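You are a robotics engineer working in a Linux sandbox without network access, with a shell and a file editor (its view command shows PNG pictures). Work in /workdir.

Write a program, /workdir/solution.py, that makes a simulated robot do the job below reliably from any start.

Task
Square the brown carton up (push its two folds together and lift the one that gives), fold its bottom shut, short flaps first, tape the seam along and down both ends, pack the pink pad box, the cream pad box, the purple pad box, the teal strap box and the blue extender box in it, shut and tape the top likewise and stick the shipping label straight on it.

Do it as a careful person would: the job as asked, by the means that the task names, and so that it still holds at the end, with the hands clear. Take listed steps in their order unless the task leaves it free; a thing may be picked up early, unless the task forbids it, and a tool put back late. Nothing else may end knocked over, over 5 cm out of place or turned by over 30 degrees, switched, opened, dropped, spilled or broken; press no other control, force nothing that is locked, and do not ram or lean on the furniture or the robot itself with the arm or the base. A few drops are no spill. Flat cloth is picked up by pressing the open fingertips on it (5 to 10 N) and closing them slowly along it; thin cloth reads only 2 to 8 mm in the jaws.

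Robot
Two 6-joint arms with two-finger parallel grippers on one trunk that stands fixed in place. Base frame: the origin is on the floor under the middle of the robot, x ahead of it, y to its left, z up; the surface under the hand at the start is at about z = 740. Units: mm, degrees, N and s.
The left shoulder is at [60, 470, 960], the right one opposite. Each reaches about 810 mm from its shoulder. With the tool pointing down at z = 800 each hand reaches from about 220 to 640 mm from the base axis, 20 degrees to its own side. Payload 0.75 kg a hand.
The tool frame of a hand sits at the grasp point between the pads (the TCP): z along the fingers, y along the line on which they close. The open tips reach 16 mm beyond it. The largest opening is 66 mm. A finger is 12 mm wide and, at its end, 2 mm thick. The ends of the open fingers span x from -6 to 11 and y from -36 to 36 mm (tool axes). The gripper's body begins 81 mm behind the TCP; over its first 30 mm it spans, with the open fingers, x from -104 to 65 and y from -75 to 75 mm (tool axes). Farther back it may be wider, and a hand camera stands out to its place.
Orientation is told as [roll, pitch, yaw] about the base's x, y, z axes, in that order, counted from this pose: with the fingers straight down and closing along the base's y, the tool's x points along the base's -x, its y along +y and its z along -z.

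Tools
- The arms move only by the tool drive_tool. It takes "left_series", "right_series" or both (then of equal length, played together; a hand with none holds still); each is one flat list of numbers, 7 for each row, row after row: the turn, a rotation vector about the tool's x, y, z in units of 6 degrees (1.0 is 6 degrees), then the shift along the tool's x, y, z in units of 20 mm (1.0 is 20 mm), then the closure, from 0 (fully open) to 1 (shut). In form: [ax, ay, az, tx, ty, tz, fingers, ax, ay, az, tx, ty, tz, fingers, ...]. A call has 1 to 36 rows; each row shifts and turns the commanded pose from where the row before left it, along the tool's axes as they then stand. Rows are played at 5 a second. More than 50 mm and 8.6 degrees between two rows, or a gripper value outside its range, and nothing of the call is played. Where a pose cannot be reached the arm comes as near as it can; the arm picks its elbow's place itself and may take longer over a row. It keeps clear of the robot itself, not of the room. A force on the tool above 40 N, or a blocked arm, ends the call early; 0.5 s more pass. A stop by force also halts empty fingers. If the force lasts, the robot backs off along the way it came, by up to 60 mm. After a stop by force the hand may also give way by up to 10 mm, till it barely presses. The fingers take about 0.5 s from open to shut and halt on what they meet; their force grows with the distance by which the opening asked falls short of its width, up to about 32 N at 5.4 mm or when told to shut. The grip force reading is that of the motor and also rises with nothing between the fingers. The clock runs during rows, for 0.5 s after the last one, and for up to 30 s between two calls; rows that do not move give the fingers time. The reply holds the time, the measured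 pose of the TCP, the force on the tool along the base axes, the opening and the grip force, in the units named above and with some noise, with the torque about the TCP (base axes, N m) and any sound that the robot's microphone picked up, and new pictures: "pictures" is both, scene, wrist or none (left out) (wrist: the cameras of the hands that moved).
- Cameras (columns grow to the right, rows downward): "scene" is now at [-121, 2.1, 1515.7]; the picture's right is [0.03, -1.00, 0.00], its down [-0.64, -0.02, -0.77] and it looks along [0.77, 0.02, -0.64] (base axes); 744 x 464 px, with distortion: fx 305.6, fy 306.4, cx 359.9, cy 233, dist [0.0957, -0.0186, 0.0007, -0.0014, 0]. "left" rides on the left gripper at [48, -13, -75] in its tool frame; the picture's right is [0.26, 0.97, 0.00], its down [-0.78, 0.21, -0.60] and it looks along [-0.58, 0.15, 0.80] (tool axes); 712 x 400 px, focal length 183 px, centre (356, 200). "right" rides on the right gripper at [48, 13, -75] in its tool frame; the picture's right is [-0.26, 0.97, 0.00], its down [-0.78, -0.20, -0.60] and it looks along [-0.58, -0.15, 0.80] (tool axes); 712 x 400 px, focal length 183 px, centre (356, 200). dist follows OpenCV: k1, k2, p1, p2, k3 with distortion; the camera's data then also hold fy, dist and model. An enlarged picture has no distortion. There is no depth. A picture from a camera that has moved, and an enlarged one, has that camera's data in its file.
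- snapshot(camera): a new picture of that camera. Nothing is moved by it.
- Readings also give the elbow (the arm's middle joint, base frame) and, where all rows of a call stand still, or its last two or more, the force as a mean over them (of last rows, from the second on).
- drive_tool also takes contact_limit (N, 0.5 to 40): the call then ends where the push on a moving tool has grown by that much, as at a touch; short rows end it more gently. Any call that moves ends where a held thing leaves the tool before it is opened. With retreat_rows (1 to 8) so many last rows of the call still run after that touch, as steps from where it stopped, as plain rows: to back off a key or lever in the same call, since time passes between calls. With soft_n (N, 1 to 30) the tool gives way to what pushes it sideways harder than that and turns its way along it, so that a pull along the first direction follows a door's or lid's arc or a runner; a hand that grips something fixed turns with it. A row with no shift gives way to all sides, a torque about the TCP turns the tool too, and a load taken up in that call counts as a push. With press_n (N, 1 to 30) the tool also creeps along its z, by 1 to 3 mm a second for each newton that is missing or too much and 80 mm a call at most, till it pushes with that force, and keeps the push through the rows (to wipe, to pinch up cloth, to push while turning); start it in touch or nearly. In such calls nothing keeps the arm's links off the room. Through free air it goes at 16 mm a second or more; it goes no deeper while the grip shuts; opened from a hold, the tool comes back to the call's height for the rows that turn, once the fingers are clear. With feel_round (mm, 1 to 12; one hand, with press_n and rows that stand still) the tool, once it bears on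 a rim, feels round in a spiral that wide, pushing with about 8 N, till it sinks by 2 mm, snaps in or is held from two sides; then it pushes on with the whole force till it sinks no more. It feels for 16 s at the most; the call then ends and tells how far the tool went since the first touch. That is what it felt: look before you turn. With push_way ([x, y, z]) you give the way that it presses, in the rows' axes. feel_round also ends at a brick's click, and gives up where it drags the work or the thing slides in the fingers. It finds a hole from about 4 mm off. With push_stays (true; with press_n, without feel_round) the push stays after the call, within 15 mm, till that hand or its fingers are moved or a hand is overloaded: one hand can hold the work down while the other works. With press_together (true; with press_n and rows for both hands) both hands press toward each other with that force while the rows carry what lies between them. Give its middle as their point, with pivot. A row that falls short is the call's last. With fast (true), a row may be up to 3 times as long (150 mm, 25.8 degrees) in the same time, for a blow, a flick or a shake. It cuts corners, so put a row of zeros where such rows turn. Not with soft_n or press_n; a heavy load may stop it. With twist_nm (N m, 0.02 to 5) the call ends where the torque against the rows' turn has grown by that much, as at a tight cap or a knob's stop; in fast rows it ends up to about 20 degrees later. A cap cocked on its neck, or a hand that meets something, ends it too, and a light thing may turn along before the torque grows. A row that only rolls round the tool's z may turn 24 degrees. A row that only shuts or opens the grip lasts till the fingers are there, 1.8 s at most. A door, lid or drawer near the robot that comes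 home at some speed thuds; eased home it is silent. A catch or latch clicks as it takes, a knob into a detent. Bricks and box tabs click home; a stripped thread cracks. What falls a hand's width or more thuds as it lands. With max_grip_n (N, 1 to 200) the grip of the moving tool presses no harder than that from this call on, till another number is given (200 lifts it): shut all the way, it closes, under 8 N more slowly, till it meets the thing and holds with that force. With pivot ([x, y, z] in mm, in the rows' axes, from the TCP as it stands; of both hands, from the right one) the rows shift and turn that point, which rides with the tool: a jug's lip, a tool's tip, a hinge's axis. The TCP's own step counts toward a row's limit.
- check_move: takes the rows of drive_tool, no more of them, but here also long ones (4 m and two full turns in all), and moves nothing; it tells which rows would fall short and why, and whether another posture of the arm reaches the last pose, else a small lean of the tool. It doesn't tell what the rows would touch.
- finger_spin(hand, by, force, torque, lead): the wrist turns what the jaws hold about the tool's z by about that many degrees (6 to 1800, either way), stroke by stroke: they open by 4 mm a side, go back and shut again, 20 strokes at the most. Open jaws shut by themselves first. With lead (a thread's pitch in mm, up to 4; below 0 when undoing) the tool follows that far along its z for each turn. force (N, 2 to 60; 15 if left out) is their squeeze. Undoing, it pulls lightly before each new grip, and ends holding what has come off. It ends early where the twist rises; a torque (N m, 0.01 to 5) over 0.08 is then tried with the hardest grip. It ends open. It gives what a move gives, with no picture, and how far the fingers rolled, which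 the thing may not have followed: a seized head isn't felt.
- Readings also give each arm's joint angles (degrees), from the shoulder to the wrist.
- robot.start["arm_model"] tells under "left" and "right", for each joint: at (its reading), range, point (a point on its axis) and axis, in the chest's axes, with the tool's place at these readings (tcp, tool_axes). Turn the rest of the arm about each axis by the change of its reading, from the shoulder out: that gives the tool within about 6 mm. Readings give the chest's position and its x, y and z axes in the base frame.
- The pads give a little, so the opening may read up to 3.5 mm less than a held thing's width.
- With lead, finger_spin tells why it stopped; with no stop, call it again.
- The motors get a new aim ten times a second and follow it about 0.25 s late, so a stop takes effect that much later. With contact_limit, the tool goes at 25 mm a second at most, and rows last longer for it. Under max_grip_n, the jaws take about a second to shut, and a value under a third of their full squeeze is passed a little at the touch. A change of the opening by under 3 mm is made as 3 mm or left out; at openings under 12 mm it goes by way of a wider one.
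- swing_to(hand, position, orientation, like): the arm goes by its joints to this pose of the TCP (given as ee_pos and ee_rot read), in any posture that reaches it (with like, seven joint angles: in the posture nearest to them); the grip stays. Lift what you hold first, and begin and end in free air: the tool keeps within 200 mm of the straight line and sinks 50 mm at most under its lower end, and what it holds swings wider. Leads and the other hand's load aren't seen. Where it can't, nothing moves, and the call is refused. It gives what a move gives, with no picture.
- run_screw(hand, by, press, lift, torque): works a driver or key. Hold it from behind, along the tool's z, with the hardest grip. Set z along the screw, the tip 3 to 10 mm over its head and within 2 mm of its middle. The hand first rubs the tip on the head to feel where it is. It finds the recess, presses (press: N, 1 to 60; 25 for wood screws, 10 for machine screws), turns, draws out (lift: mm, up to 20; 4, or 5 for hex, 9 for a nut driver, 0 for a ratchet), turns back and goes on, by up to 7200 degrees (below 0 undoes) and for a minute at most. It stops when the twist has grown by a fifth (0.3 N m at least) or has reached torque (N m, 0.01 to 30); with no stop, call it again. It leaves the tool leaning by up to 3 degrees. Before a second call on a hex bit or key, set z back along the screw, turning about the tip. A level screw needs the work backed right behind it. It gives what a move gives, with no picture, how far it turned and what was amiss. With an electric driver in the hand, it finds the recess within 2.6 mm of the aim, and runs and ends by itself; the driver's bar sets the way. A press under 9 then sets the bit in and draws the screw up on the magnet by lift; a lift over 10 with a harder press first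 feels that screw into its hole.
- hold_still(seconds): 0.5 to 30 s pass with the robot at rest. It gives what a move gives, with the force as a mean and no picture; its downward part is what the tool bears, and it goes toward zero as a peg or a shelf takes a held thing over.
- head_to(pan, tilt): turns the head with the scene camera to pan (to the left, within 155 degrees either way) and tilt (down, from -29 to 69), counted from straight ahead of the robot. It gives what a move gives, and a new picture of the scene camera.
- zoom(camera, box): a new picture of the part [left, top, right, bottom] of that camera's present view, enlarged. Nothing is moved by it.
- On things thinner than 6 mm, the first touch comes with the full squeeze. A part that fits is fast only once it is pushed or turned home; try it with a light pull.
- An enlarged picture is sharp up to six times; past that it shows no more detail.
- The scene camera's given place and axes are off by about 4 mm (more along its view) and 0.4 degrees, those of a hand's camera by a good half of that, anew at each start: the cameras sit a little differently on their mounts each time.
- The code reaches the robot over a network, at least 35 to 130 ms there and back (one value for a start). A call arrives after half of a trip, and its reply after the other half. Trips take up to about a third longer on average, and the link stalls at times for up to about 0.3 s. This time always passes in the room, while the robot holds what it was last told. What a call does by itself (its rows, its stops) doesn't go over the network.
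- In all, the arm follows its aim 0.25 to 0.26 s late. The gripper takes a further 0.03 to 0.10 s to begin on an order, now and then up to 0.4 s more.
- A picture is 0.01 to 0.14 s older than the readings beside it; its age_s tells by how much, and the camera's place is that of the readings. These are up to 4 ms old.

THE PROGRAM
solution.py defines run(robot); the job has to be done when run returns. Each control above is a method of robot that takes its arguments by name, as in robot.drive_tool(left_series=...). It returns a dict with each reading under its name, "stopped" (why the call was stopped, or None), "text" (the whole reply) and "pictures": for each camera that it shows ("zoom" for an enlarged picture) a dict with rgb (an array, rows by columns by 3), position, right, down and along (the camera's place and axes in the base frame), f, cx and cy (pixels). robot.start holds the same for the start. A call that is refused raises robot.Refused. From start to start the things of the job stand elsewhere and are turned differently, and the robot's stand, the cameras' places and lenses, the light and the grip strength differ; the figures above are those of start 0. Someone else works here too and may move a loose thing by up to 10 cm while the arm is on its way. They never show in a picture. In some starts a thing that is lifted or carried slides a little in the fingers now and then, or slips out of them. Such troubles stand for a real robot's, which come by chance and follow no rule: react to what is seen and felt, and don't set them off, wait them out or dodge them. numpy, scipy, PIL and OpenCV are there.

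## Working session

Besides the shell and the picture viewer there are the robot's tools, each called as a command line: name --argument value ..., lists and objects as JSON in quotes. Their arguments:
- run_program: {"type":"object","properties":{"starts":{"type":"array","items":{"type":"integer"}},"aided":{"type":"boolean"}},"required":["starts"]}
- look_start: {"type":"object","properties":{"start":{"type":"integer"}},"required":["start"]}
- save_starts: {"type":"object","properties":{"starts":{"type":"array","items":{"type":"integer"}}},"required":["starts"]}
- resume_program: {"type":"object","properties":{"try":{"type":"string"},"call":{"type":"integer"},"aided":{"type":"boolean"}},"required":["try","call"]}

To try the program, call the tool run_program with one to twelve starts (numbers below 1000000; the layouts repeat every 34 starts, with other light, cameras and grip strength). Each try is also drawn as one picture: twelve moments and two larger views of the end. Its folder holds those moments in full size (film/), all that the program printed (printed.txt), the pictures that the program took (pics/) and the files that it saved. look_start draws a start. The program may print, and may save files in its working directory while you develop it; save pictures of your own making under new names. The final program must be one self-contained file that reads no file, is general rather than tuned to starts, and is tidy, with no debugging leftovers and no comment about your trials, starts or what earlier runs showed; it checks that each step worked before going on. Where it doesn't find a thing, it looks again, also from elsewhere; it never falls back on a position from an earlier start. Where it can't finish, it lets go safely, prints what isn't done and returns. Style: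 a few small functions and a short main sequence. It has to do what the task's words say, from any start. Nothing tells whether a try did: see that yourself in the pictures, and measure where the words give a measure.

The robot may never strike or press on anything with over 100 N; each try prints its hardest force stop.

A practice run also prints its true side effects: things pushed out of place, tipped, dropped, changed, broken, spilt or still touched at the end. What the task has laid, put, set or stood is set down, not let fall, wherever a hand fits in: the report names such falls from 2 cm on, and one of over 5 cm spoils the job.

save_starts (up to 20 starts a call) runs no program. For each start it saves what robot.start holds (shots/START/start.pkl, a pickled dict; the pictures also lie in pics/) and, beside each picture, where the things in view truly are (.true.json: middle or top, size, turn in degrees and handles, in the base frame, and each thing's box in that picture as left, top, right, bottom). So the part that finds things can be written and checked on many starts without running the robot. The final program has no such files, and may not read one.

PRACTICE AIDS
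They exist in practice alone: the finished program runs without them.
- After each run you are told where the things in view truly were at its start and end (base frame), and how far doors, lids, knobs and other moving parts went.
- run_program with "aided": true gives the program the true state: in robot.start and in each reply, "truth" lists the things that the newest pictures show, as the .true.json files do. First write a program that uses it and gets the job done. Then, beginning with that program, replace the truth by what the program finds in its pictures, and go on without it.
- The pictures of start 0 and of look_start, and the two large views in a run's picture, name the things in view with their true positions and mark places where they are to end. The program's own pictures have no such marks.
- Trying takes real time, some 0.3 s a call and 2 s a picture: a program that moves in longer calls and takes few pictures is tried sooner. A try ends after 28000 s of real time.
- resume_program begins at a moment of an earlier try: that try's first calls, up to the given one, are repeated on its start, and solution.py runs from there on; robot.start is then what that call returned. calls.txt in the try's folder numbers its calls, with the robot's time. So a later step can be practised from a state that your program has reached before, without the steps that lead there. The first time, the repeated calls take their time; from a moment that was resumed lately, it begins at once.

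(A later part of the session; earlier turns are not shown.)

```bash
cd /workdir && cat dev/core.py
```

```text
"""Erect a carton, tape its bottom, pack it, tape its top and label it.

Lengths are in mm, angles in degrees. A pose is (position, rotation matrix) in the base frame.
"""
import cv2
import numpy as np
from scipy.optimize import least_squares
from scipy.spatial.transform import Rotation

HANDS = ("left", "right")
X, Y, Z = np.eye(3)
TABLE, FREE_AIR = 740.0, 1080.0
DOWN = np.diag([-1.0, 1.0, -1.0])
SHOULDER = {"left": np.array([60.0, 470.0, 960.0]), "right": np.array([60.0, -470.0, 960.0])}
MIRROR = {"left": np.array([-1, 1, 1, -1, 1, -1]), "right": np.ones(6)}
JOINT_RANGE = np.array([[-175, -104, 2, -175, -105, -175], [175, 70, 178, 175, 126, 175]])
OPEN, SHUT = 0.0, 1.0


class Failed(Exception):
    """A step of the job could not be done."""


# ---------------------------------------------------------------- geometry

def vec(*values):
    return np.array(values, float)


def norm(v):
    return float(np.linalg.norm(v))


def unit(v):
    return np.asarray(v, float) / norm(v)


def sin(deg):
    return np.sin(np.radians(deg))


def cos(deg):
    return np.cos(np.radians(deg))


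def wrap(deg, period=360):
    return (deg + period / 2) % period - period / 2


def heading(v):
    return float(np.degrees(np.arctan2(v[1], v[0])))


def spin(rotvec):
    return cv2.Rodrigues(np.radians(np.asarray(rotvec, float)))[0]


def turn(axis, deg):
    return spin(unit(axis) * deg)


def rotvec(R):
    return Rotation.from_matrix(R).as_rotvec(degrees=True)


def aim(z, y):
    """Tool axes with the fingers along z, closing as nearly as possible along y."""
    z = unit(z)
    y = unit(y - np.dot(y, z) * z)
    return np.column_stack([np.cross(y, z), y, z])


def between(a, b, share):
    return a[0] + (b[0] - a[0]) * share, a[1] @ spin(rotvec(a[1].T @ b[1]) * share)


def forward(hand, q):
    R = turn(Z, q[0]) @ turn(Y, q[1])
    elbow = SHOULDER[hand] + R @ vec(60, 0, 300)
    R = R @ turn(Y, q[2])
    wrist = elbow + 300 * R[:, 2]
    R = R @ turn(Z, q[3]) @ turn(Y, q[4]) @ turn(Z, q[5])
    return wrist + 200 * R[:, 2], R


def inverse(hand, p, R, flipped=False):
    """Joint angles for a pose; out of reach, those of the stretched arm."""
    w = p - 200 * R[:, 2] - SHOULDER[hand]
    upper, fore = np.hypot(60, 300), 300.0
    d = min(norm(w), upper + fore - 0.01)
    lean = np.degrees(np.arctan2(np.hypot(w[0], w[1]), w[2]))
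    shoulder = lean - np.degrees(np.arccos((upper**2 + d**2 - fore**2) / (2 * upper * d)) + np.arctan2(60, 300))
    forearm = lean + np.degrees(np.arccos((fore**2 + d**2 - upper**2) / (2 * fore * d)))
    M = (turn(Z, heading(w)) @ turn(Y, forearm)).T @ R
    roll, pitch, twist = heading(M[:, 2]), np.degrees(np.arccos(np.clip(M[2, 2], -1, 1))), heading([-M[2, 0], M[2, 1]])
    if flipped:
        roll, pitch, twist = wrap(roll + 180), -pitch, wrap(twist + 180)
    return vec(heading(w), shoulder, forearm - shoulder, roll, pitch, twist)


def slack(hand, p, R, flipped=False):
    """Degrees left to the nearest joint limit, to the stretched elbow or to the straight wrist."""
    q = inverse(hand, p, R, flipped)
    return min((q - JOINT_RANGE[0]).min(), (JOINT_RANGE[1] - q).min(), q[2] - 20, abs(q[4]) - 5)


def ease(hand, way, flipped):
    """The least slack along straight lines through some poses."""
    poses = [between(a, b, k / 6) for a, b in zip(way, way[1:]) for k in range(6)] + [way[-1][:2]]
    jump = np.abs(np.diff([inverse(hand, *pose, flipped) for pose in poses], axis=0)).max(initial=0)
    return min(slack(hand, *pose, flipped) for pose in poses) - max(0, jump - 60)


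def rising(hand, pose, flipped):
    """Poses from this one up into the free air, with the wrist held still."""
    q, path = inverse(hand, *pose[:2], flipped), [pose[:2]]
    while path[-1][0][2] < FREE_AIR and len(path) < 16:
        slopes = np.column_stack([forward(hand, q + d)[0] - path[-1][0] for d in np.eye(6)[:3]])
        back = unit((SHOULDER[hand] - path[-1][0]) * vec(1, 1, 0)) * np.interp(path[-1][0][2], [900, 1100], [4, 16])
        step = np.linalg.solve(slopes, 32 * Z + back)
        q[:3] += step / max(1, np.abs(step).max() / 7)
        path.append(forward(hand, q))
    return path


# ---------------------------------------------------------------- the robot

class Arm:
    """One arm: its calibration, its last reading and the pose that it is told to hold."""

    def __init__(self, hand):
        self.hand = hand
        self.errors = np.zeros(15)  # joint zeros, place of the base, turn and shift of the camera
        self.closure, self.sense = OPEN, np.zeros(6)

    def update(self, reply):
        get = lambda name: np.array(reply[f"{self.hand}_{name}"], float)
        self.read = get("ee_pos"), Rotation.from_euler("xyz", get("ee_rot"), degrees=True).as_matrix() @ DOWN
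        self.joints = np.delete(get("joint angles"), 2) * MIRROR[self.hand]
        self.force, self.width = get("force"), float(get("gripper_width"))
        self.flipped = self.joints[4] < 0

    def corrected(self, read, joints, errors):
        (p0, R0), (p1, R1) = forward(self.hand, joints), forward(self.hand, joints + errors[:6])
        return read[0] + p1 - p0 + errors[6:9], R1 @ R0.T @ read[1]

    @property
    def pose(self):
        return self.corrected(self.read, self.joints, self.errors)

    def rest(self):
        """Takes the measured pose as the commanded one, as the robot does after a stop."""
        self.told, self.goal, self.aimed, self.trim = self.read, self.pose, self.joints, np.zeros(6)

    def order(self, p, R, flipped):
        """What to ask for, against zero errors, sag and friction, so that the tool truly gets to (p, R)."""
        q = inverse(self.hand, p + self.trim[:3] - self.errors[6:9], spin(self.trim[3:]) @ R, flipped) - self.errors[:6]
        self.sense = np.clip(self.sense + (q - self.aimed) / 0.15, -1, 1)
        self.goal, self.aimed = (p, R), q
        height = lambda q: (lambda p, R: p[2] - 100 * R[2, 2])(*forward(self.hand, q))
        lever = np.array([height(q) - height(q + d) for d in np.eye(6)]) / np.radians(1000)
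        sag = vec(0, 3, 0, 3.3, 3.3, 0) * lever + vec(0, -0.2, 0.5, 0, 0, 0)
        friction = vec(0.2, 0.35 + 1.25 * abs(lever[1]), 0.45, 0.18, 0.2, 0.2)
        return forward(self.hand, q - sag + friction * self.sense)


class Rig:
    """Moves the arms to true poses in the base frame and takes calibrated pictures."""

    def __init__(self, robot):
        self.robot = robot
        self.arms = {hand: Arm(hand) for hand in HANDS}
        self.left, self.right = self.arms.values()
        self.scene_errors = np.zeros(6)
        self.scene, self.white = None, {}
        for arm in self.arms.values():
            arm.update(robot.start)
            arm.rest()

    def call(self, name, **args):
        reply = getattr(self.robot, name)(**args)
        if "left_ee_pos" in reply:
            for arm in self.arms.values():
                arm.update(reply)
        return reply

    def swing(self, arm, p, R, flipped=False):
        """Takes the arm to a pose by its joints, in short legs that arch over the lower of the two ends."""
        start, end = arm.joints, inverse(arm.hand, p, R, flipped)
        legs = int(np.abs(end - start).max() // 65) + 1
        floor = min(arm.pose[0][2], p[2])
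        arm.trim = np.zeros(6)
        for leg in range(1, legs + 1):
            q = start + (end - start) * leg / legs
            while leg < legs and forward(arm.hand, q)[0][2] < floor and q[1] > JOINT_RANGE[0, 1] + 10:
                q[1] -= 3
            arm.told = arm.order(*forward(arm.hand, q), q[4] < 0)
            like = np.insert(q * MIRROR[arm.hand], 2, 0)
            angles = Rotation.from_matrix(arm.told[1] @ DOWN).as_euler("xyz", degrees=True)
            if self.call("swing_to", hand=arm.hand, position=arm.told[0].tolist(), orientation=angles.tolist(), like=like.tolist())["stopped"]:
                arm.rest()
                return False
        return True

    def play(self, paths, **options):
        """Plays one pose a row for each arm in paths. Tells whether it got through unstopped."""
        count = max(map(len, paths.values()))
        for first in range(0, count, 36):
            series = {}
            for arm, path in paths.items():
                rows = series[f"{arm.hand}_series"] = []
                for i in range(first, min(count, first + 36)):
                    p, R, *closure = path[min(i, len(path) - 1)]
                    arm.closure = closure[0] if closure else arm.closure
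                    p, R = arm.order(p, R, arm.flipped)
                    shift, twist = arm.told[1].T @ (p - arm.told[0]), rotvec(arm.told[1].T @ R)
                    shift, twist = shift / max(1, norm(shift) / 49.5), twist / max(1, norm(twist) / 8.5)
                    arm.told = arm.told[0] + arm.told[1] @ shift, arm.told[1] @ spin(twist)
                    rows += [*(twist / 6).tolist(), *(shift / 20).tolist(), float(arm.closure)]
            reply = self.call("drive_tool", **series, **options)
            if reply["stopped"] or "out of reach" in reply["text"]:
                for arm in paths:
                    arm.rest()
                return False
        return True

    def move(self, ways, step=40, **options):
        """Takes each arm along straight lines through its list of poses, all in time with each other."""
        paths = {arm: [arm.goal] for arm in ways}
        for leg in range(max(map(len, ways.values()))):
            ends = {arm: way[min(leg, len(way) - 1)] for arm, way in ways.items()}
            starts = {arm: path[-1] for arm, path in paths.items()}
            rows = max(max(norm(ends[a][0] - starts[a][0]) / step, norm(rotvec(starts[a][1].T @ ends[a][1])) / 7.5) for a in ways)
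            rows = max(1, int(np.ceil(rows)))
            for arm, end in ends.items():
                paths[arm] += [(*between(starts[arm], end, (i + 1) / rows), *end[2:]) for i in range(rows)]
        return self.play({arm: path[1:] for arm, path in paths.items()}, **options)

    def go(self, arm, *way, **options):
        return self.move({arm: way}, **options)

    def shift(self, arm, by, **options):
        return self.go(arm, (arm.goal[0] + by, arm.goal[1]), **options)

    def leave(self, *arms):
        """Lifts the arms into the free air."""
        paths = {arm: rising(arm.hand, arm.goal, arm.flipped)[1:] for arm in arms if arm.goal[0][2] < FREE_AIR}
        if paths:
            self.play(paths)

    def enter(self, ways):
        """Brings each arm from above to the first of its poses, in the posture that suits them all."""
        self.leave(*ways)
        paths = {}
        for arm, way in ways.items():
            flipped = ease(arm.hand, way, True) > ease(arm.hand, way, False)
            paths[arm] = [(*pose, *way[0][2:]) for pose in rising(arm.hand, way[0], flipped)[::-1]]
            self.swing(arm, *paths[arm][0][:2], flipped)
        return self.play(paths)

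    def settle(self, *arms, within=1.5, tries=3):
        """Trims the command till the soft joints have truly brought each tool to its goal."""
        for _ in range(tries):
            off = {arm: np.r_[arm.goal[0] - arm.pose[0], rotvec(arm.goal[1] @ arm.pose[1].T)] for arm in arms}
            off = {arm: miss for arm, miss in off.items() if norm(miss) > within}
            if not off:
                break
            for arm, miss in off.items():
                arm.trim = np.clip(arm.trim + 0.8 * miss, -15, 15)
            self.play({arm: [arm.goal] * 2 for arm in off})

    def grip(self, arm, closure, **options):
        self.play({arm: [(*arm.goal, closure)] * 3}, **options)
        return arm.width

    def look_ahead(self):
        self.scene = View(self, "scene", self.call("head_to", pan=0, tilt=45)["pictures"]["scene"])
        return self.scene

    def snap(self, camera):
        return View(self, camera, self.call("snapshot", camera=camera)["pictures"][camera])

    def zoom(self, points, view=None, margin=0.12):
        """An enlarged picture of the part of a camera's view that holds these points."""
        view = view or self.scene
        pixels, size = view.project(points), np.array(view.rgb.shape[1::-1])
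        middle, span = (pixels.max(0) + pixels.min(0)) / 2, np.ptp(pixels, axis=0)
        half = size / 2 * np.clip((span / size).max() * (1 + 2 * margin), 1 / 6, 0.9)
        middle = np.clip(middle, half, size - half)
        box = [int(round(c)) for c in (*(middle - half), *(middle + half))]
        return View(self, view.camera, self.call("zoom", camera=view.camera, box=box)["pictures"]["zoom"])


# ---------------------------------------------------------------- pictures

class View:
    """A picture, with its colours balanced and its camera put where it truly is."""

    def __init__(self, rig, camera, picture):
        self.camera, self.rgb = camera, picture["rgb"]
        self.focal = vec(picture["f"], picture.get("fy", picture["f"]))
        self.centre = vec(picture["cx"], picture["cy"]) - 0.5
        self.dist = np.array(picture.get("dist", np.zeros(5)), float)
        axes = np.column_stack([picture["right"], picture["down"], picture["along"]])
        self.given = np.array(picture["position"], float), Rotation.from_matrix(axes).as_matrix()
        self.arm = rig.arms.get(camera)
        if self.arm:
            self.read, self.joints = self.arm.read, self.arm.joints
        self.place(self.arm.errors if self.arm else rig.scene_errors)
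        if camera not in rig.white:
            rig.white[camera] = white_of(self.rgb)
        self.colour = cv2.GaussianBlur(self.rgb.astype(np.float32), (0, 0), 0.8) / rig.white[camera]

    def place(self, errors):
        p, R = self.given
        if self.arm:
            self.tool = self.arm.corrected(self.read, self.joints, errors)
            carry = self.tool[1] @ self.read[1].T
            p, R = self.tool[0] + carry @ (p - self.read[0]), carry @ R
        self.eye, self.axes = p + R @ errors[-3:], R @ spin(errors[-6:-3])

    def project(self, points):
        local = (np.reshape(points, (-1, 3)) - self.eye) @ self.axes
        xy = local[:, :2] / np.maximum(local[:, 2:], 1.0)
        r2 = np.minimum((xy**2).sum(1, keepdims=True), 3.0)
        return self.centre + self.focal * xy * (1 + self.dist[0] * r2 + self.dist[1] * r2**2)

    def onto(self, pixels, z):
        """The points at height z that these pixels show."""
        xy = seen = (np.reshape(pixels, (-1, 2)) - self.centre) / self.focal
        for _ in range(6):
            r2 = (xy**2).sum(1, keepdims=True)
            xy = seen / (1 + self.dist[0] * r2 + self.dist[1] * r2**2)
        rays = np.c_[xy, np.ones(len(xy))] @ self.axes.T
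        return self.eye + rays * (z - self.eye[2]) / np.minimum(rays[:, 2:], -1e-3)

    def sample(self, image, pixels):
        """Values of an image at these pixels; not a number outside it."""
        maps = np.reshape(pixels, (-1, np.shape(pixels)[-2], 2)).astype(np.float32)
        values = cv2.remap(image, maps[..., 0], maps[..., 1], cv2.INTER_LINEAR, borderValue=(np.nan,) * 3)
        return values.reshape(np.shape(pixels)[:-1] + image.shape[2:])


def white_of(rgb):
    """The camera's colour cast, from the grey room that fills most of a wide picture."""
    pixels = cv2.blur(rgb.astype(np.float32), (5, 5)).reshape(-1, 3) + 1
    pixels = pixels[(pixels.mean(1) > np.percentile(pixels.mean(1), 50)) & (pixels.max(1) < 250)]
    tint = np.log(pixels / pixels[:, 1:2])
    grey = np.median(tint, axis=0)
    for reach in (0.2, 0.1, 0.05):
        near = np.abs(tint - grey).max(1) < reach
        grey = np.median(tint[near], axis=0) if near.any() else grey
    return (np.exp(grey) * np.median(pixels[near, 1] if near.any() else pixels[:, 1])).astype(np.float32)


def tints(colour):
    """Brightness, red against blue, and green against both."""
    r, g, b = np.moveaxis(np.log(np.maximum(colour, 0) + 0.02), -1, 0)
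    return colour.max(-1), r - b, g - (r + b) / 2
```

```bash
cd /workdir && cat dev/vision.py
```

```text
def card_mask(view):
    """Where a picture shows bare brown card."""
    light, warm, green = tints(view.colour)
    return (light > 0.22) & (warm > 0.3) & (warm < 1.0) & (green > -0.03) & (green < 0.2)


def blobs(mask, least=40):
    """The outlines of a mask's patches in pixels, largest first."""
    mask = cv2.morphologyEx(mask.astype(np.uint8), cv2.MORPH_OPEN, np.ones((3, 3), np.uint8))
    found = cv2.findContours(mask, cv2.RETR_EXTERNAL, cv2.CHAIN_APPROX_NONE)[0]
    return [c[:, 0].astype(float) for c in sorted(found, key=cv2.contourArea, reverse=True) if cv2.contourArea(c) >= least]


def rectangle(points):
    """Middle, heading of the long side, length and width of the least rectangle round some points."""
    middle, (a, b), angle = cv2.minAreaRect(points[:, :2].astype(np.float32))
    return np.array(middle), wrap(angle + (90 if b > a else 0), 180), max(a, b), min(a, b)


class Target:
    """How a kind of thing stands out in a picture: where it is, where it may be hidden, and a signal for its edges."""

    def __init__(self, view, mask, signal, hidden=None):
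        self.view = view
        hidden = tints(view.colour)[0] < 0.2 if hidden is None else hidden
        self.layers = np.dstack([mask, hidden, signal]).astype(np.float32)


def card_target(view):
    return Target(view, card_mask(view), view.colour[..., 0] - view.colour[..., 2])


def outline(view, solids, spacing=7):
    """Points on the outline of some convex solids, as blends of two corners, with outward normals."""
    corners, first = np.vstack(solids), np.cumsum([0] + [len(s) for s in solids])
    pixels = np.clip(view.project(corners), -3000, 3000)
    cover = np.zeros(view.rgb.shape[:2], np.uint8)
    rows = []
    for a, b in zip(first, first[1:]):
        hull = a + cv2.convexHull(pixels[a:b].astype(np.float32), returnPoints=False)[:, 0]
        cv2.fillConvexPoly(cover, np.round(pixels[hull] * 16).astype(np.int32), 1, shift=4)
        for i, j in zip(hull, np.roll(hull, -1)):
            side = pixels[j] - pixels[i]
            count = int(min(norm(side), 1500) / spacing)
            rows += [(i, j, (k + 0.5) / count, side[1] / norm(side), -side[0] / norm(side)) for k in range(count)]
    rows = np.reshape(rows, (-1, 5))
    blend = np.zeros((len(rows), len(corners)))
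    blend[np.arange(len(rows)), rows[:, 0].astype(int)] = 1 - rows[:, 2]
    blend[np.arange(len(rows)), rows[:, 1].astype(int)] = rows[:, 2]
    if not len(rows):
        return blend, rows[:, 3:]
    beyond = view.project(blend @ corners)[:, None] + rows[:, None, 3:] * vec(2, 5)[:, None]
    free = view.sample(cover.astype(np.float32), beyond).max(1) < 0.5
    return blend[free], rows[free, 3:]


def find_edges(target, solids, reach):
    """Matches the solids' outline with the thing's edges in the picture, within reach pixels."""
    blend, normals = outline(target.view, solids)
    if not len(blend):
        return blend, normals, normals, 0
    pixels = target.view.project(blend @ np.vstack(solids))
    steps = np.arange(-reach - 4, reach + 4.1, 0.5)
    mask, hidden, signal = np.moveaxis(target.view.sample(target.layers, pixels[:, None] + normals[:, None] * steps[:, None]), -1, 0)
    fall = np.nan_to_num(signal[:, 6:-10] - signal[:, 10:-6])
    plain = (mask[:, :-16] > 0.5) & (mask[:, 16:] < 0.5) & (hidden[:, 16:] < 0.5)
    score = np.where(plain, fall, 0) / (1 + (steps[8:-8] / reach) ** 2)
    best = score[:, 1:-1].argmax(1) + 1
    a, b, c = (fall[np.arange(len(best)), best + k] for k in (-1, 0, 1))
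    offset = steps[8 + best] + 0.25 * np.clip((a - c) / np.minimum(a - 2 * b + c, -1e-6), -2, 2)
    good = score.max(1) > 0.02
    in_sight = good | (hidden[:, len(steps) // 2 + 8] < 0.5)
    return blend[good], normals[good], (pixels + normals * offset[:, None])[good], in_sight.sum()


def fit(targets, shape, start, spread, reaches=(25, 12, 6, 4), prepare=None, expected=None):
    """Adjusts the parameters of shape (a list of convex solids) till its outline lies on the edges seen.

    spread tells how far each may be from what is expected. Returns them, and the share of the
    outline in sight that then matches, for each picture.
    """
    values, spread = np.array(start, float), np.array(spread, float)
    expected = values.copy() if expected is None else expected

    def misses(values):
        if prepare:
            prepare(values)
        corners = np.vstack(shape(values))
        return [((t.view.project(blend @ corners) - seen) * normals).sum(1) for t, (blend, normals, seen, _) in zip(targets, edges)]

    for reach in reaches:
        if prepare:
            prepare(values)
        edges = [find_edges(t, shape(values), reach) for t in targets]
        for _ in range(3):
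            miss = np.concatenate(misses(values))
            slopes = np.column_stack([(np.concatenate(misses(values + d)) - miss) * 100 for d in np.diag(spread / 100)])
            scale = reach / 5
            weight = 0.3 / (scale**2 + miss**2)
            values += spread * np.linalg.solve((slopes.T * weight) @ slopes + np.eye(len(values)),
                                               -(slopes.T * weight) @ miss - (values - expected) / spread)
    return values, [(np.abs(m) < 2.5).sum() / max(e[3], 12) for m, e in zip(misses(values), edges)]


# ---------------------------------------------------------------- calibration

def placed(solids, x, y, yaw, z=TABLE):
    R = turn(Z, yaw)
    return [s @ R.T + vec(x, y, z) for s in solids]


def flat_carton():
    """The upper faces of the flat carton. x runs from fold to fold, the raised one ahead."""
    def sheet(x0, x1, half, z0, z1):
        return np.array([(x, y, z) for x, z in ((x0, z0), (x1, z1)) for y in (-half, half)], float)
    return [sheet(-206, -35, 47, 7.5, 13.5), sheet(-202.5, -38, 133.5, 7.5, 13.5), sheet(-35, 206, 51, 13.5, 13.5),
            sheet(-32, 202.5, 137, 13.5, 13.5), sheet(-202.5, 32, 137, 3.5, 3.5), sheet(38, 202.5, 133.5, 3.5, 9.5)]


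def park(rig, *arms):
    for arm in arms or rig.arms.values():
        side = np.sign(SHOULDER[arm.hand][1])
        rig.swing(arm, vec(220, 400 * side, 1090), turn(Z, -20 * side) @ DOWN)


def find_flat_carton(rig):
    """x, y and heading of the flat carton, and the enlarged picture that shows it."""
    view = rig.look_ahead()
    mask = card_mask(view) & (tints(view.colour)[0] > 0.5)
    for blob in blobs(mask, 1500):
        middle, yaw, length, width = rectangle(view.onto(blob, TABLE + 10))
        if abs(length - 412) < 50 and abs(width - 276) < 60:
            guess = [*middle, wrap(yaw + 90, 180) - 90]
            target = card_target(rig.zoom(np.vstack(placed(flat_carton(), *guess))))
            place, match = fit([target], lambda v: placed(flat_carton(), *v), guess, [20, 20, 4], (45, 25, 12, 6))
            return place, target
    raise Failed("the flat carton was not found")


def survey_poses(arm, middle):
    """Four unlike postures from which a hand's camera sees a place on the table."""
    out = (middle - SHOULDER[arm.hand]) * vec(1, 1, 0)
    ahead, side = unit(out), np.cross(Z, unit(out))
    for back, aside, height, twist in ((30, 0, 270, 0), (50, 120, 240, 50), (140, 0, 340, 0), (50, -110, 240, -50)):
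        p = middle - (back + 0.85 * max(0, norm(out) - 560)) * ahead + aside * side + height * Z
        yield p, aim(middle - p, side) @ turn(Z, twist) @ turn(Y, 10)


def calibrate(rig):
    """Finds the joints' zero errors and the cameras' mounting errors from many views of the flat carton."""
    place, target = find_flat_carton(rig)
    targets = [target]
    for arm in rig.arms.values():
        for pose in survey_poses(arm, vec(*place[:2], TABLE)):
            rig.swing(arm, *pose)
            targets.append(card_target(rig.snap(arm.hand)))
        park(rig, arm)
    parts = {"scene": slice(3, 9), "left": slice(9, 24), "right": slice(24, 39)}

    def prepare(values):
        for t in targets:
            t.view.place(values[parts[t.view.camera]])

    arm_spread = [2, 0.7, 0.7, 3, 2, 3, 3, 3, 1.5, 0.25, 0.25, 0.25, 2, 2, 2]
    values, match = fit(targets, lambda v: placed(flat_carton(), *v[:3]), [*place] + [0] * 36,
                        [20, 20, 3, 0.4, 0.4, 0.4, 4, 4, 6] + 2 * arm_spread, (45, 30, 20, 12, 6, 4, 3), prepare)
    rig.scene_errors, rig.left.errors, rig.right.errors = (values[part] for part in parts.values())
    rig.scene.place(rig.scene_errors)
    for arm in rig.arms.values():
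        arm.goal = arm.pose
    return values[:3], match
```

```bash
cd /workdir && cat dev/steps.py dev/dbg.py dev/build.py dev/clear.py dev/off.py dev/see.sh
```

```text
# ---------------------------------------------------------------- handling the carton

LONG, WIDE, DEEP, FLAP = 123.5, 88.5, 50.5, 86.5  # the carton's outer half sizes, and a flap's length


def tip(p, R, *closure):
    """The pose that puts the fingertips at p."""
    return (p - 16 * R[:, 2], R, *closure)


def clasp(arm, middle, R, swing, gap):
    """Open fingertips on this hand's end wall. R's x runs to the right end; swing leans the hand from straight down toward R's y."""
    inward = R[:, 0] * (1 if arm.hand == "left" else -1)
    along = R @ vec(0, sin(swing), -cos(swing))
    z, x = sin(83) * inward + cos(83) * along, sin(83) * along - cos(83) * inward
    return tip(middle - (LONG + 2 + gap) * inward, aim(z, np.cross(z, x)), OPEN)


def opening(mm):
    return 1 - mm / 66


def own_end(arm, R):
    """The carton's axes as this hand sees them, with x running inward from its end."""
    return R if arm.hand == "left" else R @ turn(Z, 180)


def short_flap(arm, rim, R, angle):
    """Shut fingertips that have pushed this hand's short flap in by that angle."""
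    R, lean = own_end(arm, R), np.interp(angle, [0, 90, 130], [45, 40, 30])
    touch = vec(3.5 - LONG, 0, -4) + turn(Y, angle) @ vec(-6, 0, 55)
    return tip(rim + R @ touch, R @ aim(vec(sin(lean), 0, -cos(lean)), Y), SHUT)


def long_flap(arm, rim, R, angle, inset, height, tilt, *closure):
    """Fingertips on both faces of a long flap (the left hand's is the near one) that is turned in by angle."""
    R, flap = own_end(arm, R), turn(X, -angle)
    p = vec(inset - LONG, 3.5 - WIDE, 0) + flap @ vec(0, -1.75, height)
    return tip(rim + R @ p, R @ flap @ aim(vec(cos(tilt), 0, -sin(tilt)), Y), *closure)


def far_flap(rim, R, angle, press=0.0):
    """The right hand's shut fingertips on the middle of the far flap, which they have pushed in by angle."""
    touch = vec(0, WIDE - 3.5, -press) + turn(X, angle) @ vec(0, 8, 58)
    return tip(rim + R @ touch, R @ aim(vec(-sin(40), 0, -cos(40)), -Y), SHUT)


def near_flap(rim, R, angle, press=0.0, inset=55.0):
    """The left hand's open fingers, nearly level. One has pushed the near flap in by angle; at 90 they span the seam."""
    touch = vec(inset - LONG, 36.5 - WIDE, 8 - press) + turn(X, -angle) @ vec(0, -3.5, 52)
    return tip(rim + R @ touch, R @ aim(vec(cos(22), 0, -sin(22)), Y), OPEN)


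ROLLER, ROLLER_RADIUS = vec(104, -58.5, 0), 12.5  # from the middle of the roll, with x along the handle to the nose
GUN_GRIP = vec(-104, -25.5, -6), aim(vec(sin(35), 0, -cos(35)), Y)


def gun_on(rim, R, along, height, lean, grip=GUN_GRIP):
    """The hand's pose when the gun's roller is at this place on the seam's plane, the handle leaning back by lean."""
    axes = R @ turn(Y, lean) @ np.column_stack([-Z, X, -Y])
    return rim + R @ vec(along, 0, height) + axes @ (grip[0] - ROLLER), axes @ grip[1]


def beside_seam(rim, R, press):
    """The left hand's open fingertips on the near flap, clear of the tape gun's way."""
    axes = R @ turn(Z, 55)
    return tip(rim + R @ vec(-45, -64, 8 - press), axes @ aim(vec(cos(24), 0, -sin(24)), Y), OPEN)
import json, time, pickle
np.set_printoptions(precision=1,suppress=True,linewidth=200)
class DRig(Rig):
    def __init__(s,robot):
        s.n=0; s.truth={}; s.seen=[]; s.reply=robot.start; s.note(robot.start); super().__init__(robot)
    def note(s,r):
        if 'truth' in r: s.seen=[t['name'] for t in r['truth']]
        for t in r.get('truth',[]): s.truth[t['name']]=t
    def call(s,name,**kw):
        r=super().call(name,**kw); s.n+=1; s.note(r)
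        if 'left_ee_pos' in r:
            s.reply=r
            extra=[l[:260] for l in r['text'].split('\n') if not l.startswith(('clock','left_','right_','chest','head pan','stops so far','left joints','right joints'))]
            if extra: print('  !',s.n,extra)
        return r
    def show(s,tag,*arms):
        print(f"[{s.n}] {tag}",*[f"{a.hand[0].upper()} p{a.pose[0]} e{a.pose[0]-a.goal[0]} er{rotvec(a.pose[1]@a.goal[1].T)} F{a.force.round()} w{a.width}" for a in arms or s.arms.values()])
    def carton(s,tag=''):
        T=s.truth; c=T.get('brown carton',{})
        print(f'[{s.n}]',tag,'C' if 'brown carton' in s.seen else 'C(old)',c.get('centre'),c.get('yaw'),c.get('tilt'),'in',T.get('brown carton inside',{}).get('top'),' '.join(f"{n[13:].replace(' flap','').replace('bottom','b').replace('top','t').replace(' ','.')}={T[n]['now']:.0f}" for n in sorted(s.seen) if 'now' in T[n]),*[T[n] for n in s.seen if 'tape' in n and 'gun' not in n])
    def peek(s,P,half=250):
        return s.zoom([P+half*d for d in (Y,-Y)],margin=0)
def savepic(name,rgb): cv2.imwrite(name,np.ascontiguousarray(rgb[:,:,::-1]))
def checkpoint(g,name,**state):
    import copy
    d={k:v for k,v in g.__dict__.items() if k not in('robot','arms','left','right','scene','reply')}
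    d['reply']={k:v for k,v in g.reply.items() if k!='pictures'}
    d['_arms']={h:dict(a.__dict__) for h,a in g.arms.items()}
    d['_scene']={k:v for k,v in g.scene.__dict__.items() if k not in('rgb','colour')}; d['_shape']=g.scene.rgb.shape
    pickle.dump((d,state),open(f'ck_{name}.pkl','wb')); open(f'ck_{name}.txt','w').write(f"{g.n} {g.reply['clock']}")
def restore(robot):
    import base64,zlib,io
    d,state=pickle.loads(zlib.decompress(base64.b64decode(CK)))
    g=DRig.__new__(DRig); g.__dict__.update(d); g.robot=robot
    g.arms={h:Arm(h) for h in HANDS}; g.left,g.right=g.arms.values()
    for h in HANDS: g.arms[h].trim=np.zeros(6); g.arms[h].__dict__.update(d['_arms'][h])
    g.scene=View.__new__(View); g.scene.__dict__.update(d['_scene']); g.scene.rgb=np.zeros(d['_shape'],np.uint8)
    return g,state
def ang(g):
    T=g.truth; c=T['brown carton']; return [(n[13:],T[n]['now']) for n in g.seen if n.endswith('wall')][:1], c['tilt'],c['centre'],c['yaw']
def flaps(g): return ' '.join(f"{n[13:].replace(' flap','').replace('bottom','b').replace('top','t').replace(' ','.')}={g.truth[n]['now']:.0f}" for n in sorted(g.seen) if 'now' in g.truth[n])
def tapes(g): return [{k:v for k,v in g.truth[n].items() if k!='box'} for n in g.seen if 'tape' in n]

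def gunlog(g,t,rim,R):
    A=g.right; T=g.truth['red tape gun']; p,Q=A.pose; ax=Q@GUN_GRIP[1].T
    c,h=np.array(T['centre']),np.array(T['handles'][0]); d=unit(c-h); n=unit(ax[:,2]-d*(d@ax[:,2])); a=turn(n,-10.6)@d; b=np.cross(n,a)
    roll=R.T@(c+141*a-50*b-rim); mine=R.T@(p+ax@(ROLLER-GUN_GRIP[0])-rim); la=R.T@a
    C=g.truth['brown carton']
    print(f"[{g.n}]",t,'true',roll,f"lean {np.degrees(np.arctan2(-la[0],-la[2])):.0f}",'mine',mine,'F',A.force,'T',g.reply['right_torque'],'w',A.width,'C',C['centre'][:2],C['yaw'],'' if 'red tape gun' in g.seen else 'OLD')
def true_grip(g):
    A=g.right; T=g.truth['red tape gun']; p,Q=A.pose; ax=Q@GUN_GRIP[1].T
    c,h=np.array(T['centre']),np.array(T['handles'][0]); d=unit(c-h); b=ax[:,1]; n=unit(np.cross(d,b)); a=turn(n,-10.6)@d; b=np.cross(n,a)
    F=np.column_stack([a,b,n]); O=c+37*a+8.5*b
    return F.T@(p-O),F.T@Q
"""build.py exp.py [rundir ckname]"""
import sys,base64,zlib,os
parts=['core','vision']+[p for p in ('steps',) if os.path.exists(f'/workdir/dev/{p}.py')]+['dbg']
s=''.join(open(f'/workdir/dev/{p}.py').read() for p in parts)+'\n'+open('/workdir/dev/'+sys.argv[1]).read()
if len(sys.argv)>2:
    s+='\nCK="'+base64.b64encode(zlib.compress(open(f'/workdir/runs/{sys.argv[2]}/ck_{sys.argv[3]}.pkl','rb').read())).decode()+'"\n'
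    print('resume at',open(f'/workdir/runs/{sys.argv[2]}/ck_{sys.argv[3]}.txt').read())
open('/workdir/solution.py','w').write(s); compile(s,'s','exec'); print(len(s))
"""offline clearance model: boxes (centre, axes, half sizes)"""
def box(p,R,lo,hi): lo,hi=np.array(lo,float),np.array(hi,float); return p+R@((lo+hi)/2),R,(hi-lo)/2
def seg(a,b,r):
    z=unit(b-a); R=aim(z,Y if abs(z[1])<.9 else X); return (a+b)/2,R,vec(r,r,norm(b-a)/2)
def hand_boxes(hand,p,R,w=66,flipped=False,arm=True):
    B={}
    for s in (-1,1):
        for k,(z0,z1,x0,x1,t) in enumerate(((0,16,-6,10,4),(-20,0,-13,15,11),(-40,-20,-21,22,18),(-81,-40,-30,30,25))):
            y=sorted((s*w/2,s*(w/2+t))); B[f'finger{s}{k}']=box(p,R,(x0,y[0],z0),(x1,y[1],z1))
    B['rail']=box(p,R,(-35,-75,-105),(35,75,-81)); s=1 if hand=='right' else -1
    B['cube']=box(p,R,(36,13*s-14,-92),(65,13*s+14,-63)); B['d405']=box(p,R,(-104,-23,-138),(-35,23,-100)); B['body']=box(p,R,(-35,-35,-215),(35,35,-105))
    if arm:
        q=inverse(hand,p,R,flipped); e=SHOULDER[hand]+turn(Z,q[0])@turn(Y,q[1])@vec(60,0,300)
        B['fore']=seg(e,p-200*R[:,2],30); B['upper']=seg(SHOULDER[hand],e,35)
    return B
def gun_boxes(O,A):
    B={f'roll{k}':box(O,A@turn(Z,k),(-50,-21,-29),(50,21,29)) for k in (0,45,90,135)}
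    B['handle']=box(O,A,(-190,-37,-18),(-57,-14,18)); B['roller']=box(O,A,(92,-70,-29),(116,-46,29)); B['nose']=box(O,A,(40,-55,-29),(93,-25,29)); return B
def points(b):
    c,R,h=b; g=[np.linspace(-x,x,max(2,int(x/7)+1)) for x in h]; P=np.array(np.meshgrid(*g)).reshape(3,-1).T
    return P[(np.abs(np.abs(P)-h)<1e-6).any(1)]@R.T+c
def sdf(P,b):
    c,R,h=b; d=np.abs((P-c)@R)-h; return np.linalg.norm(np.maximum(d,0),axis=1)+np.minimum(d.max(1),0)
def gap(A,B):
    best=(1e9,)
    for i,a in A.items():
        Pa=None
        for j,b in B.items():
            if norm(a[0]-b[0])-norm(a[2])-norm(b[2])>best[0]: continue
            if Pa is None: Pa=points(a)
            d=min(sdf(Pa,b).min(),sdf(points(b),a).min())
            if d<best[0]: best=(round(d),i,j)
    return best
"""offline helpers: exec(open('/workdir/dev/off.py').read())"""
import os,pickle,json,glob
for p in ('core','vision','steps'): exec(open(f'/workdir/dev/{p}.py').read())
np.set_printoptions(precision=1,suppress=True,linewidth=200)
class Fake:
    def __init__(s,n): s.start=pickle.load(open(f'/workdir/shots/{n}/start.pkl','rb'))
def startview(n,cam='scene'):
    r=Fake(n); g=Rig(r); return g,View(g,cam,r.start['pictures'][cam])
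LAY=json.load(open('/workdir/dev/layouts.json'))
exec(open('/workdir/dev/clear.py').read())
#!/bin/bash
# see.sh N [cols] [dir]: montage of the last N pictures of the newest run
d=${3:-$(ls -dt /workdir/runs/* | head -1)}
python3 /workdir/dev/mont.py /workdir/view/a.png ${2:-3} $(ls $d/pics/*.png | tail -$1)
echo $d
```

```bash
cd /workdir && for e in 8 9 11 16 18 20 23; do echo "=== e$e"; cat dev/e$e.py; done
```

```text
=== e8
def ang(g):
    T=g.truth; c=T['brown carton']; return [(n[13:],T[n]['now']) for n in g.seen if n.endswith('wall')][:1], c['tilt'],c['centre'],c['yaw']
def run(robot):
    g,st=restore(robot); L,Rt=g.left,g.right; place=st['place']
    C=vec(*place[:2],TABLE); u=turn(Z,place[2])@X; v=np.cross(Z,u)
    tl,tr=22,8
    RL=aim(-cos(tl)*Z+sin(tl)*u,v); RR=aim(-cos(tr)*Z-sin(tr)*u,-v)
    g.move({L:[tip(C-218*u+200*Z,RL),tip(C-218*u+20*Z,RL)],Rt:[(*tip(C+218*u-20*v+200*Z,RR),SHUT),tip(C+218*u-20*v+20*Z,RR)]}); g.peek(C,300)
    g.move({L:[tip(C-214*u+2*Z,RL)],Rt:[tip(C+216*u-20*v+5*Z,RR)]},step=10)
    g.settle({Rt:tip(C+216*u-20*v+5*Z,RR)})
    g.shift(Rt,-22*u,step=4); g.shift(Rt,-12*u,step=3)
    p0=Rt.pose[0]; push0=(p0-Rt.goal[0])@u; print('push',push0)
    def arc(th,push): return (p0+(170-push)*(cos(th)*u+sin(th)*Z)-170*(cos(2)*u+sin(2)*Z),RR)
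    for a,b in ((3,10),(10,20),(20,35),(35,50)):
        g.play({Rt:[arc(t,np.interp(t,[8,25,40],[push0,4,0])) for t in np.arange(a,b,1 if a<10 else 2.5)]}); print(b,Rt.force,L.force,ang(g))
    g.peek(C+80*Z,300)
    checkpoint(g,'sq50',place=place,p0=p0)
    for t in (45,40,30,20,10):
        g.go(Rt,arc(t,0),step=6); print(t,Rt.force,ang(g))
    g.shift(Rt,20*u+10*Z); print(ang(g)); g.peek(C+80*Z,300)
=== e9
def run(robot):
    g,st=restore(robot); L,Rt=g.left,g.right; place=st['place']; p0=st['p0']
    C=vec(*place[:2],TABLE); u=turn(Z,place[2])@X; v=np.cross(Z,u)
    g.scene=g.look_ahead()
    t0=L.goal[0]+16*L.goal[1][:,2]
    H=p0+16*aim(-cos(8)*Z-sin(8)*u,-v)[:,2]-170*(cos(2)*u+sin(2)*Z)
    def right(th,push,tr,sh,deep=0): 
        R=aim(-cos(tr)*Z-sin(tr)*u,-v); fl=-cos(tr-18)*Z-sin(tr-18)*u
        return tip(H+sh*u+(170-push)*(cos(th)*u+sin(th)*Z)+deep*fl,R)
    def left(t,sh,dz): return tip(t0+sh*u+dz*Z,aim(-cos(t)*Z+sin(t)*u,v))
    ks=np.linspace(0,1,20)
    g.play({L:[left(22+28*k,85*k,min(6,30*k)) for k in ks],Rt:[right(50+40*k,0,8-33*k,85*k,8*k) for k in ks]}); print(ang(g)); g.show('90')
    g.play({Rt:[right(90+8*k,12*k,-25,85,8) for k in ks[::4]]}); print(ang(g)); g.show('pressed'); g.peek(C+80*Z,300)
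    g.shift(L,-50*u+120*Z); print(ang(g))
    for top in (120,135,150,165):
        g.play({Rt:[right(t,12,-25,85,8) for t in np.arange(98,top+.1,3)]}); print('top',top,Rt.force,ang(g))
        if top==150: g.peek(C+80*Z,300)
        g.play({Rt:[right(t,12,-25,85,8) for t in np.arange(top,97,-3)]}); print(98,Rt.force,ang(g))
        if top>=150:
            g.play({Rt:[right(t,p,-25,85,8) for t,p in ((95,6),(92,0),(88,-3),(84,-6),(80,-9))]}); print(80,Rt.force,ang(g))
            if ang(g)[0][0][1]>83: break
            g.play({Rt:[right(t,p,-25,85,8) for t,p in ((82,-3),(84,3),(88,8),(92,12),(98,12))]}); print(98,Rt.force,ang(g))
    g.shift(Rt,50*u+50*Z); print(ang(g)); g.call('hold_still',seconds=10); print(ang(g))
    g.peek(C+80*Z,300)
    checkpoint(g,'sq',place=place)
=== e11
def run(robot):
    g,st=restore(robot); L,Rt=g.left,g.right
    M=vec(437,-145,TABLE+88.5); arms=(L,Rt)
    W=vec(400,-150,TABLE+137)
    def at(k,lift,gap=-12):
        rho=90*k; m=M+(W-M)*k; m[2]=TABLE+137*sin(rho)+88.5*cos(rho)+lift
        R=turn(Z,-95+20*k)
        return {a:clasp(a,m+R@turn(X,-rho)@vec(0,0,33),R,90-rho,gap) for a in arms}
    P=[at(0,8),at(0,16)]+[at(k,25) for k in np.linspace(0,1,19)]+[at(1,15)]
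    ways={a:[at(0,0,25)[a]]+[p[a] for p in P] for a in arms}
    print([(ease(a.hand,ways[a],False),ease(a.hand,ways[a],True)) for a in arms])
    g.enter(ways); g.show('pre')
    g.move({a:[at(0,0)[a]] for a in arms},step=6); g.show('sq'); g.look_ahead(); g.peek(M,330); print(ang(g))
    g.play({a:[p[a] for p in P] for a in arms}); g.show('turned'); print(ang(g)); g.peek(W,330)
    g.play({a:[at(1,l)[a] for l in (10,6,3,0,-2)] for a in arms}); g.show('down'); print(ang(g))
    g.move({a:[at(1,-2,8)[a],at(1,10,30)[a]] for a in arms},step=5)
    g.leave(*arms); g.peek(W,330); print(ang(g),flaps(g))
    checkpoint(g,'up',W=W)
=== e16
def run(robot):
    g,st=restore(robot); L,Rt=g.left,g.right; arms=(L,Rt)
    rim=vec(402,-150,TABLE+137+50); R=turn(Z,-73); M=rim
    def st(t,pic=True):
        g.show(t); print('   ',flaps(g),ang(g)[1:])
        if pic: g.peek(M,250)
    S=lambda a,t: short_flap(a,rim,R,t)
    F=lambda *p: long_flap(L,rim,R,*p)
    low=(40,0,45)
    ways={a:[S(a,t) for t in (-25,0,45,110)] for a in arms}
    ways[L]+=[F(0,40,110,45),F(0,*low),F(50,*low)]+[near_flap(rim,R,t) for t in (0,90)]
    ways[Rt]+=[far_flap(rim,R,t) for t in (-20,45,90)]
    print([(round(ease(a.hand,ways[a],False)),round(ease(a.hand,ways[a],True))) for a in arms])
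    g.enter(ways); g.look_ahead()
    g.play({a:[S(a,t) for t in np.arange(-20,105,8)] for a in arms}); g.call('hold_still',seconds=4)
    g.go(L,S(L,30),(S(L,30)[0]+70*Z,S(L,30)[1],OPEN),F(0,40,110,45),F(0,40,50,45),step=20)
    g.go(L,F(0,40,50,45,opening(16)),F(0,*low),step=8)
    g.settle({L:F(0,*low)[:2]}); st('down',0)
    g.grip(L,SHUT)
    g.go(L,*[F(t,*low) for t in np.linspace(0,50,11)]); st('50')
    over=far_flap(rim,R,-20)
    g.go(Rt,(Rt.goal[0]+130*Z,Rt.goal[1]),(over[0]+60*Z,over[1]),over,step=25)
    g.go(Rt,*[far_flap(rim,R,t) for t in np.arange(-15,46,6)]); st('far45',0)
    g.go(Rt,*[far_flap(rim,R,t) for t in np.arange(48,91,6)],far_flap(rim,R,90,18),step=6); st('far')
    g.go(L,F(40,*low),F(30,*low)); g.grip(L,opening(20))
    g.go(L,F(30,-25,30,45),near_flap(rim,R,0,0,-25),near_flap(rim,R,0),step=15); st('round')
    g.go(L,*[near_flap(rim,R,t) for t in np.arange(0,91,6)],near_flap(rim,R,90,14),step=6); st('near')
    g.shift(Rt,60*Z); g.leave(Rt); st('held')
    checkpoint(g,'held',rim=rim,R=R)
=== e18
def run(robot):
    t0=time.time()
    g,st=restore(robot); L,Rt=g.left,g.right
    rim=vec(369,-151,TABLE+137+54); R=turn(Z,-83)
    A=turn(Z,10); O=vec(444,-455,769)+A@vec(37,7,0)
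    pick=(O+A@GUN_GRIP[0],A@GUN_GRIP[1],OPEN)
    G=lambda *p: gun_on(rim,R,*p)
    log=lambda t: gunlog(g,t,rim,R)
    way=[(pick[0]+60*Z,pick[1],OPEN),pick]
    g.enter({Rt:way}); g.look_ahead(); g.go(Rt,pick,step=15); g.settle(Rt); g.show('at',Rt)
    g.grip(Rt,SHUT); log('shut')
    g.shift(Rt,40*Z,step=10); g.leave(Rt); log('up')
    q0=inverse('right',*Rt.goal,True); q1=inverse('right',*G(LONG+60,90,-25),False)
    for k in (0.33,0.67,1):
        q=q0+(q1-q0)*k
        try: g.swing(Rt,*forward('right',q),q[4]<0)
        except robot.Refused as e: print(k,e)
        print(q,Rt.joints)
    log('swung'); print(Rt.joints); g.peek(rim+150*R[:,0]+150*Z,300)
    checkpoint(g,'gun',rim=rim,R=R)
    g.go(Rt,G(80,40,0),step=20); g.settle(Rt); log('over'); g.peek(rim+70*R[:,0],130)
    for h in (20,15,10,5,0,-5):
        g.go(Rt,G(80,h,0),step=5); log(f'h{h}')
        if h in (5,-5): g.peek(rim+70*R[:,0],130)
    g.go(Rt,G(20,-5,0),step=6); log('drawn'); g.peek(rim+70*R[:,0],130)
    checkpoint(g,'drawn',rim=rim,R=R)
    g.go(Rt,G(20,15,0),G(0,45,0),step=6); log('lifted'); g.peek(rim+70*R[:,0],130)
    print(time.time()-t0)
=== e20
def run(robot):
    g,st=restore(robot); L,Rt=g.left,g.right; rim=st['rim']-2*Z; R=st['R']; u=R[:,0]
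    grip=true_grip(g); grip=(grip[0]+vec(0,-1.5,-6),grip[1])
    G=lambda *p: gun_on(rim,R,*p,grip)
    log=lambda t: gunlog(g,t,rim,R)
    g.shift(L,-26*Z,step=6); g.show('hold',L); print(flaps(g))
    g.go(Rt,G(LONG+45,30,-20),G(LONG+30,-42,-20),step=20); g.settle(Rt); log('over')
    g.go(Rt,G(LONG-8,-42,-20),step=5); log('wall')
    for h in (-34,-26,-18,-10):
        g.go(Rt,G(LONG-8,h,-20),step=5); log(f'h{h}')
    g.go(Rt,G(LONG+8,0,-20),G(LONG+8,22,-15),G(LONG-25,22,-10),step=6); log('corner')
    g.go(Rt,G(LONG-25,-3,-10),step=5); log('top')
    g.go(Rt,G(30,-3,0),step=8); log('mid')
    S=lambda p: beside_seam(rim,R,p)
    g.shift(L,70*Z); g.shift(L,-110*u)
    pre=(S(-60)[0]-110*u,S(0)[1]); g.swing(L,*pre,False)
    g.go(L,S(-30),S(0),step=20); g.go(L,S(30),step=6); g.show('side',L); g.peek(rim,300)
    checkpoint(g,'side',rim=rim,R=R,grip=grip)
    g.go(Rt,G(-LONG+15,-3,-5),step=8); log('end'); g.peek(rim,300)
    checkpoint(g,'end',rim=rim,R=R,grip=grip)
    for p in ((-LONG-5,5,-10),(-LONG-20,10,-15),(-LONG-18,-5,-20),(-LONG+5,-8,-20),(-LONG+5,-14,-20),(-LONG+5,-20,-20),(-LONG+5,-26,-20),(-LONG+5,-32,-20)):
        g.go(Rt,G(*p),step=5); log(p)
    g.peek(rim-LONG*u,150); g.snap('left')
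=== e23
def run(robot):
    g,st=restore(robot); L,Rt=g.left,g.right; R=st['R']; u=R[:,0]; rim=st['rim']-6*u+2*R[:,1]; grip=st['grip']
    G=lambda *p: gun_on(rim,R,*p,grip)
    def log(t): gunlog(g,t,rim,R); print('      ',Rt.joints,Rt.joints-Rt.aimed)
    for p in ((-LONG+2,8,-5),(-LONG-10,8,-5),(-LONG-16,0,-8),(-LONG-14,-8,-10),(-LONG-3,-8,-10),(-LONG+7,-8,-10),(-LONG+7,-13,-10),(-LONG+7,-18,-10),(-LONG+7,-25,-10)):
        g.go(Rt,G(*p),step=5); log(p)
    g.go(Rt,G(-LONG-25,0,-5),G(-LONG-25,50,0),G(LONG+60,80,-20),step=25); log('away')
    g.peek(rim,200)
    g.shift(L,70*Z); g.shift(L,-110*u); g.peek(rim,200)
    g.swing(L,rim-290*u+60*Z,aim(u-0.9*Z,R[:,1]),True); g.snap('left')
    checkpoint(g,'cut',rim=rim,R=R,grip=grip)
```

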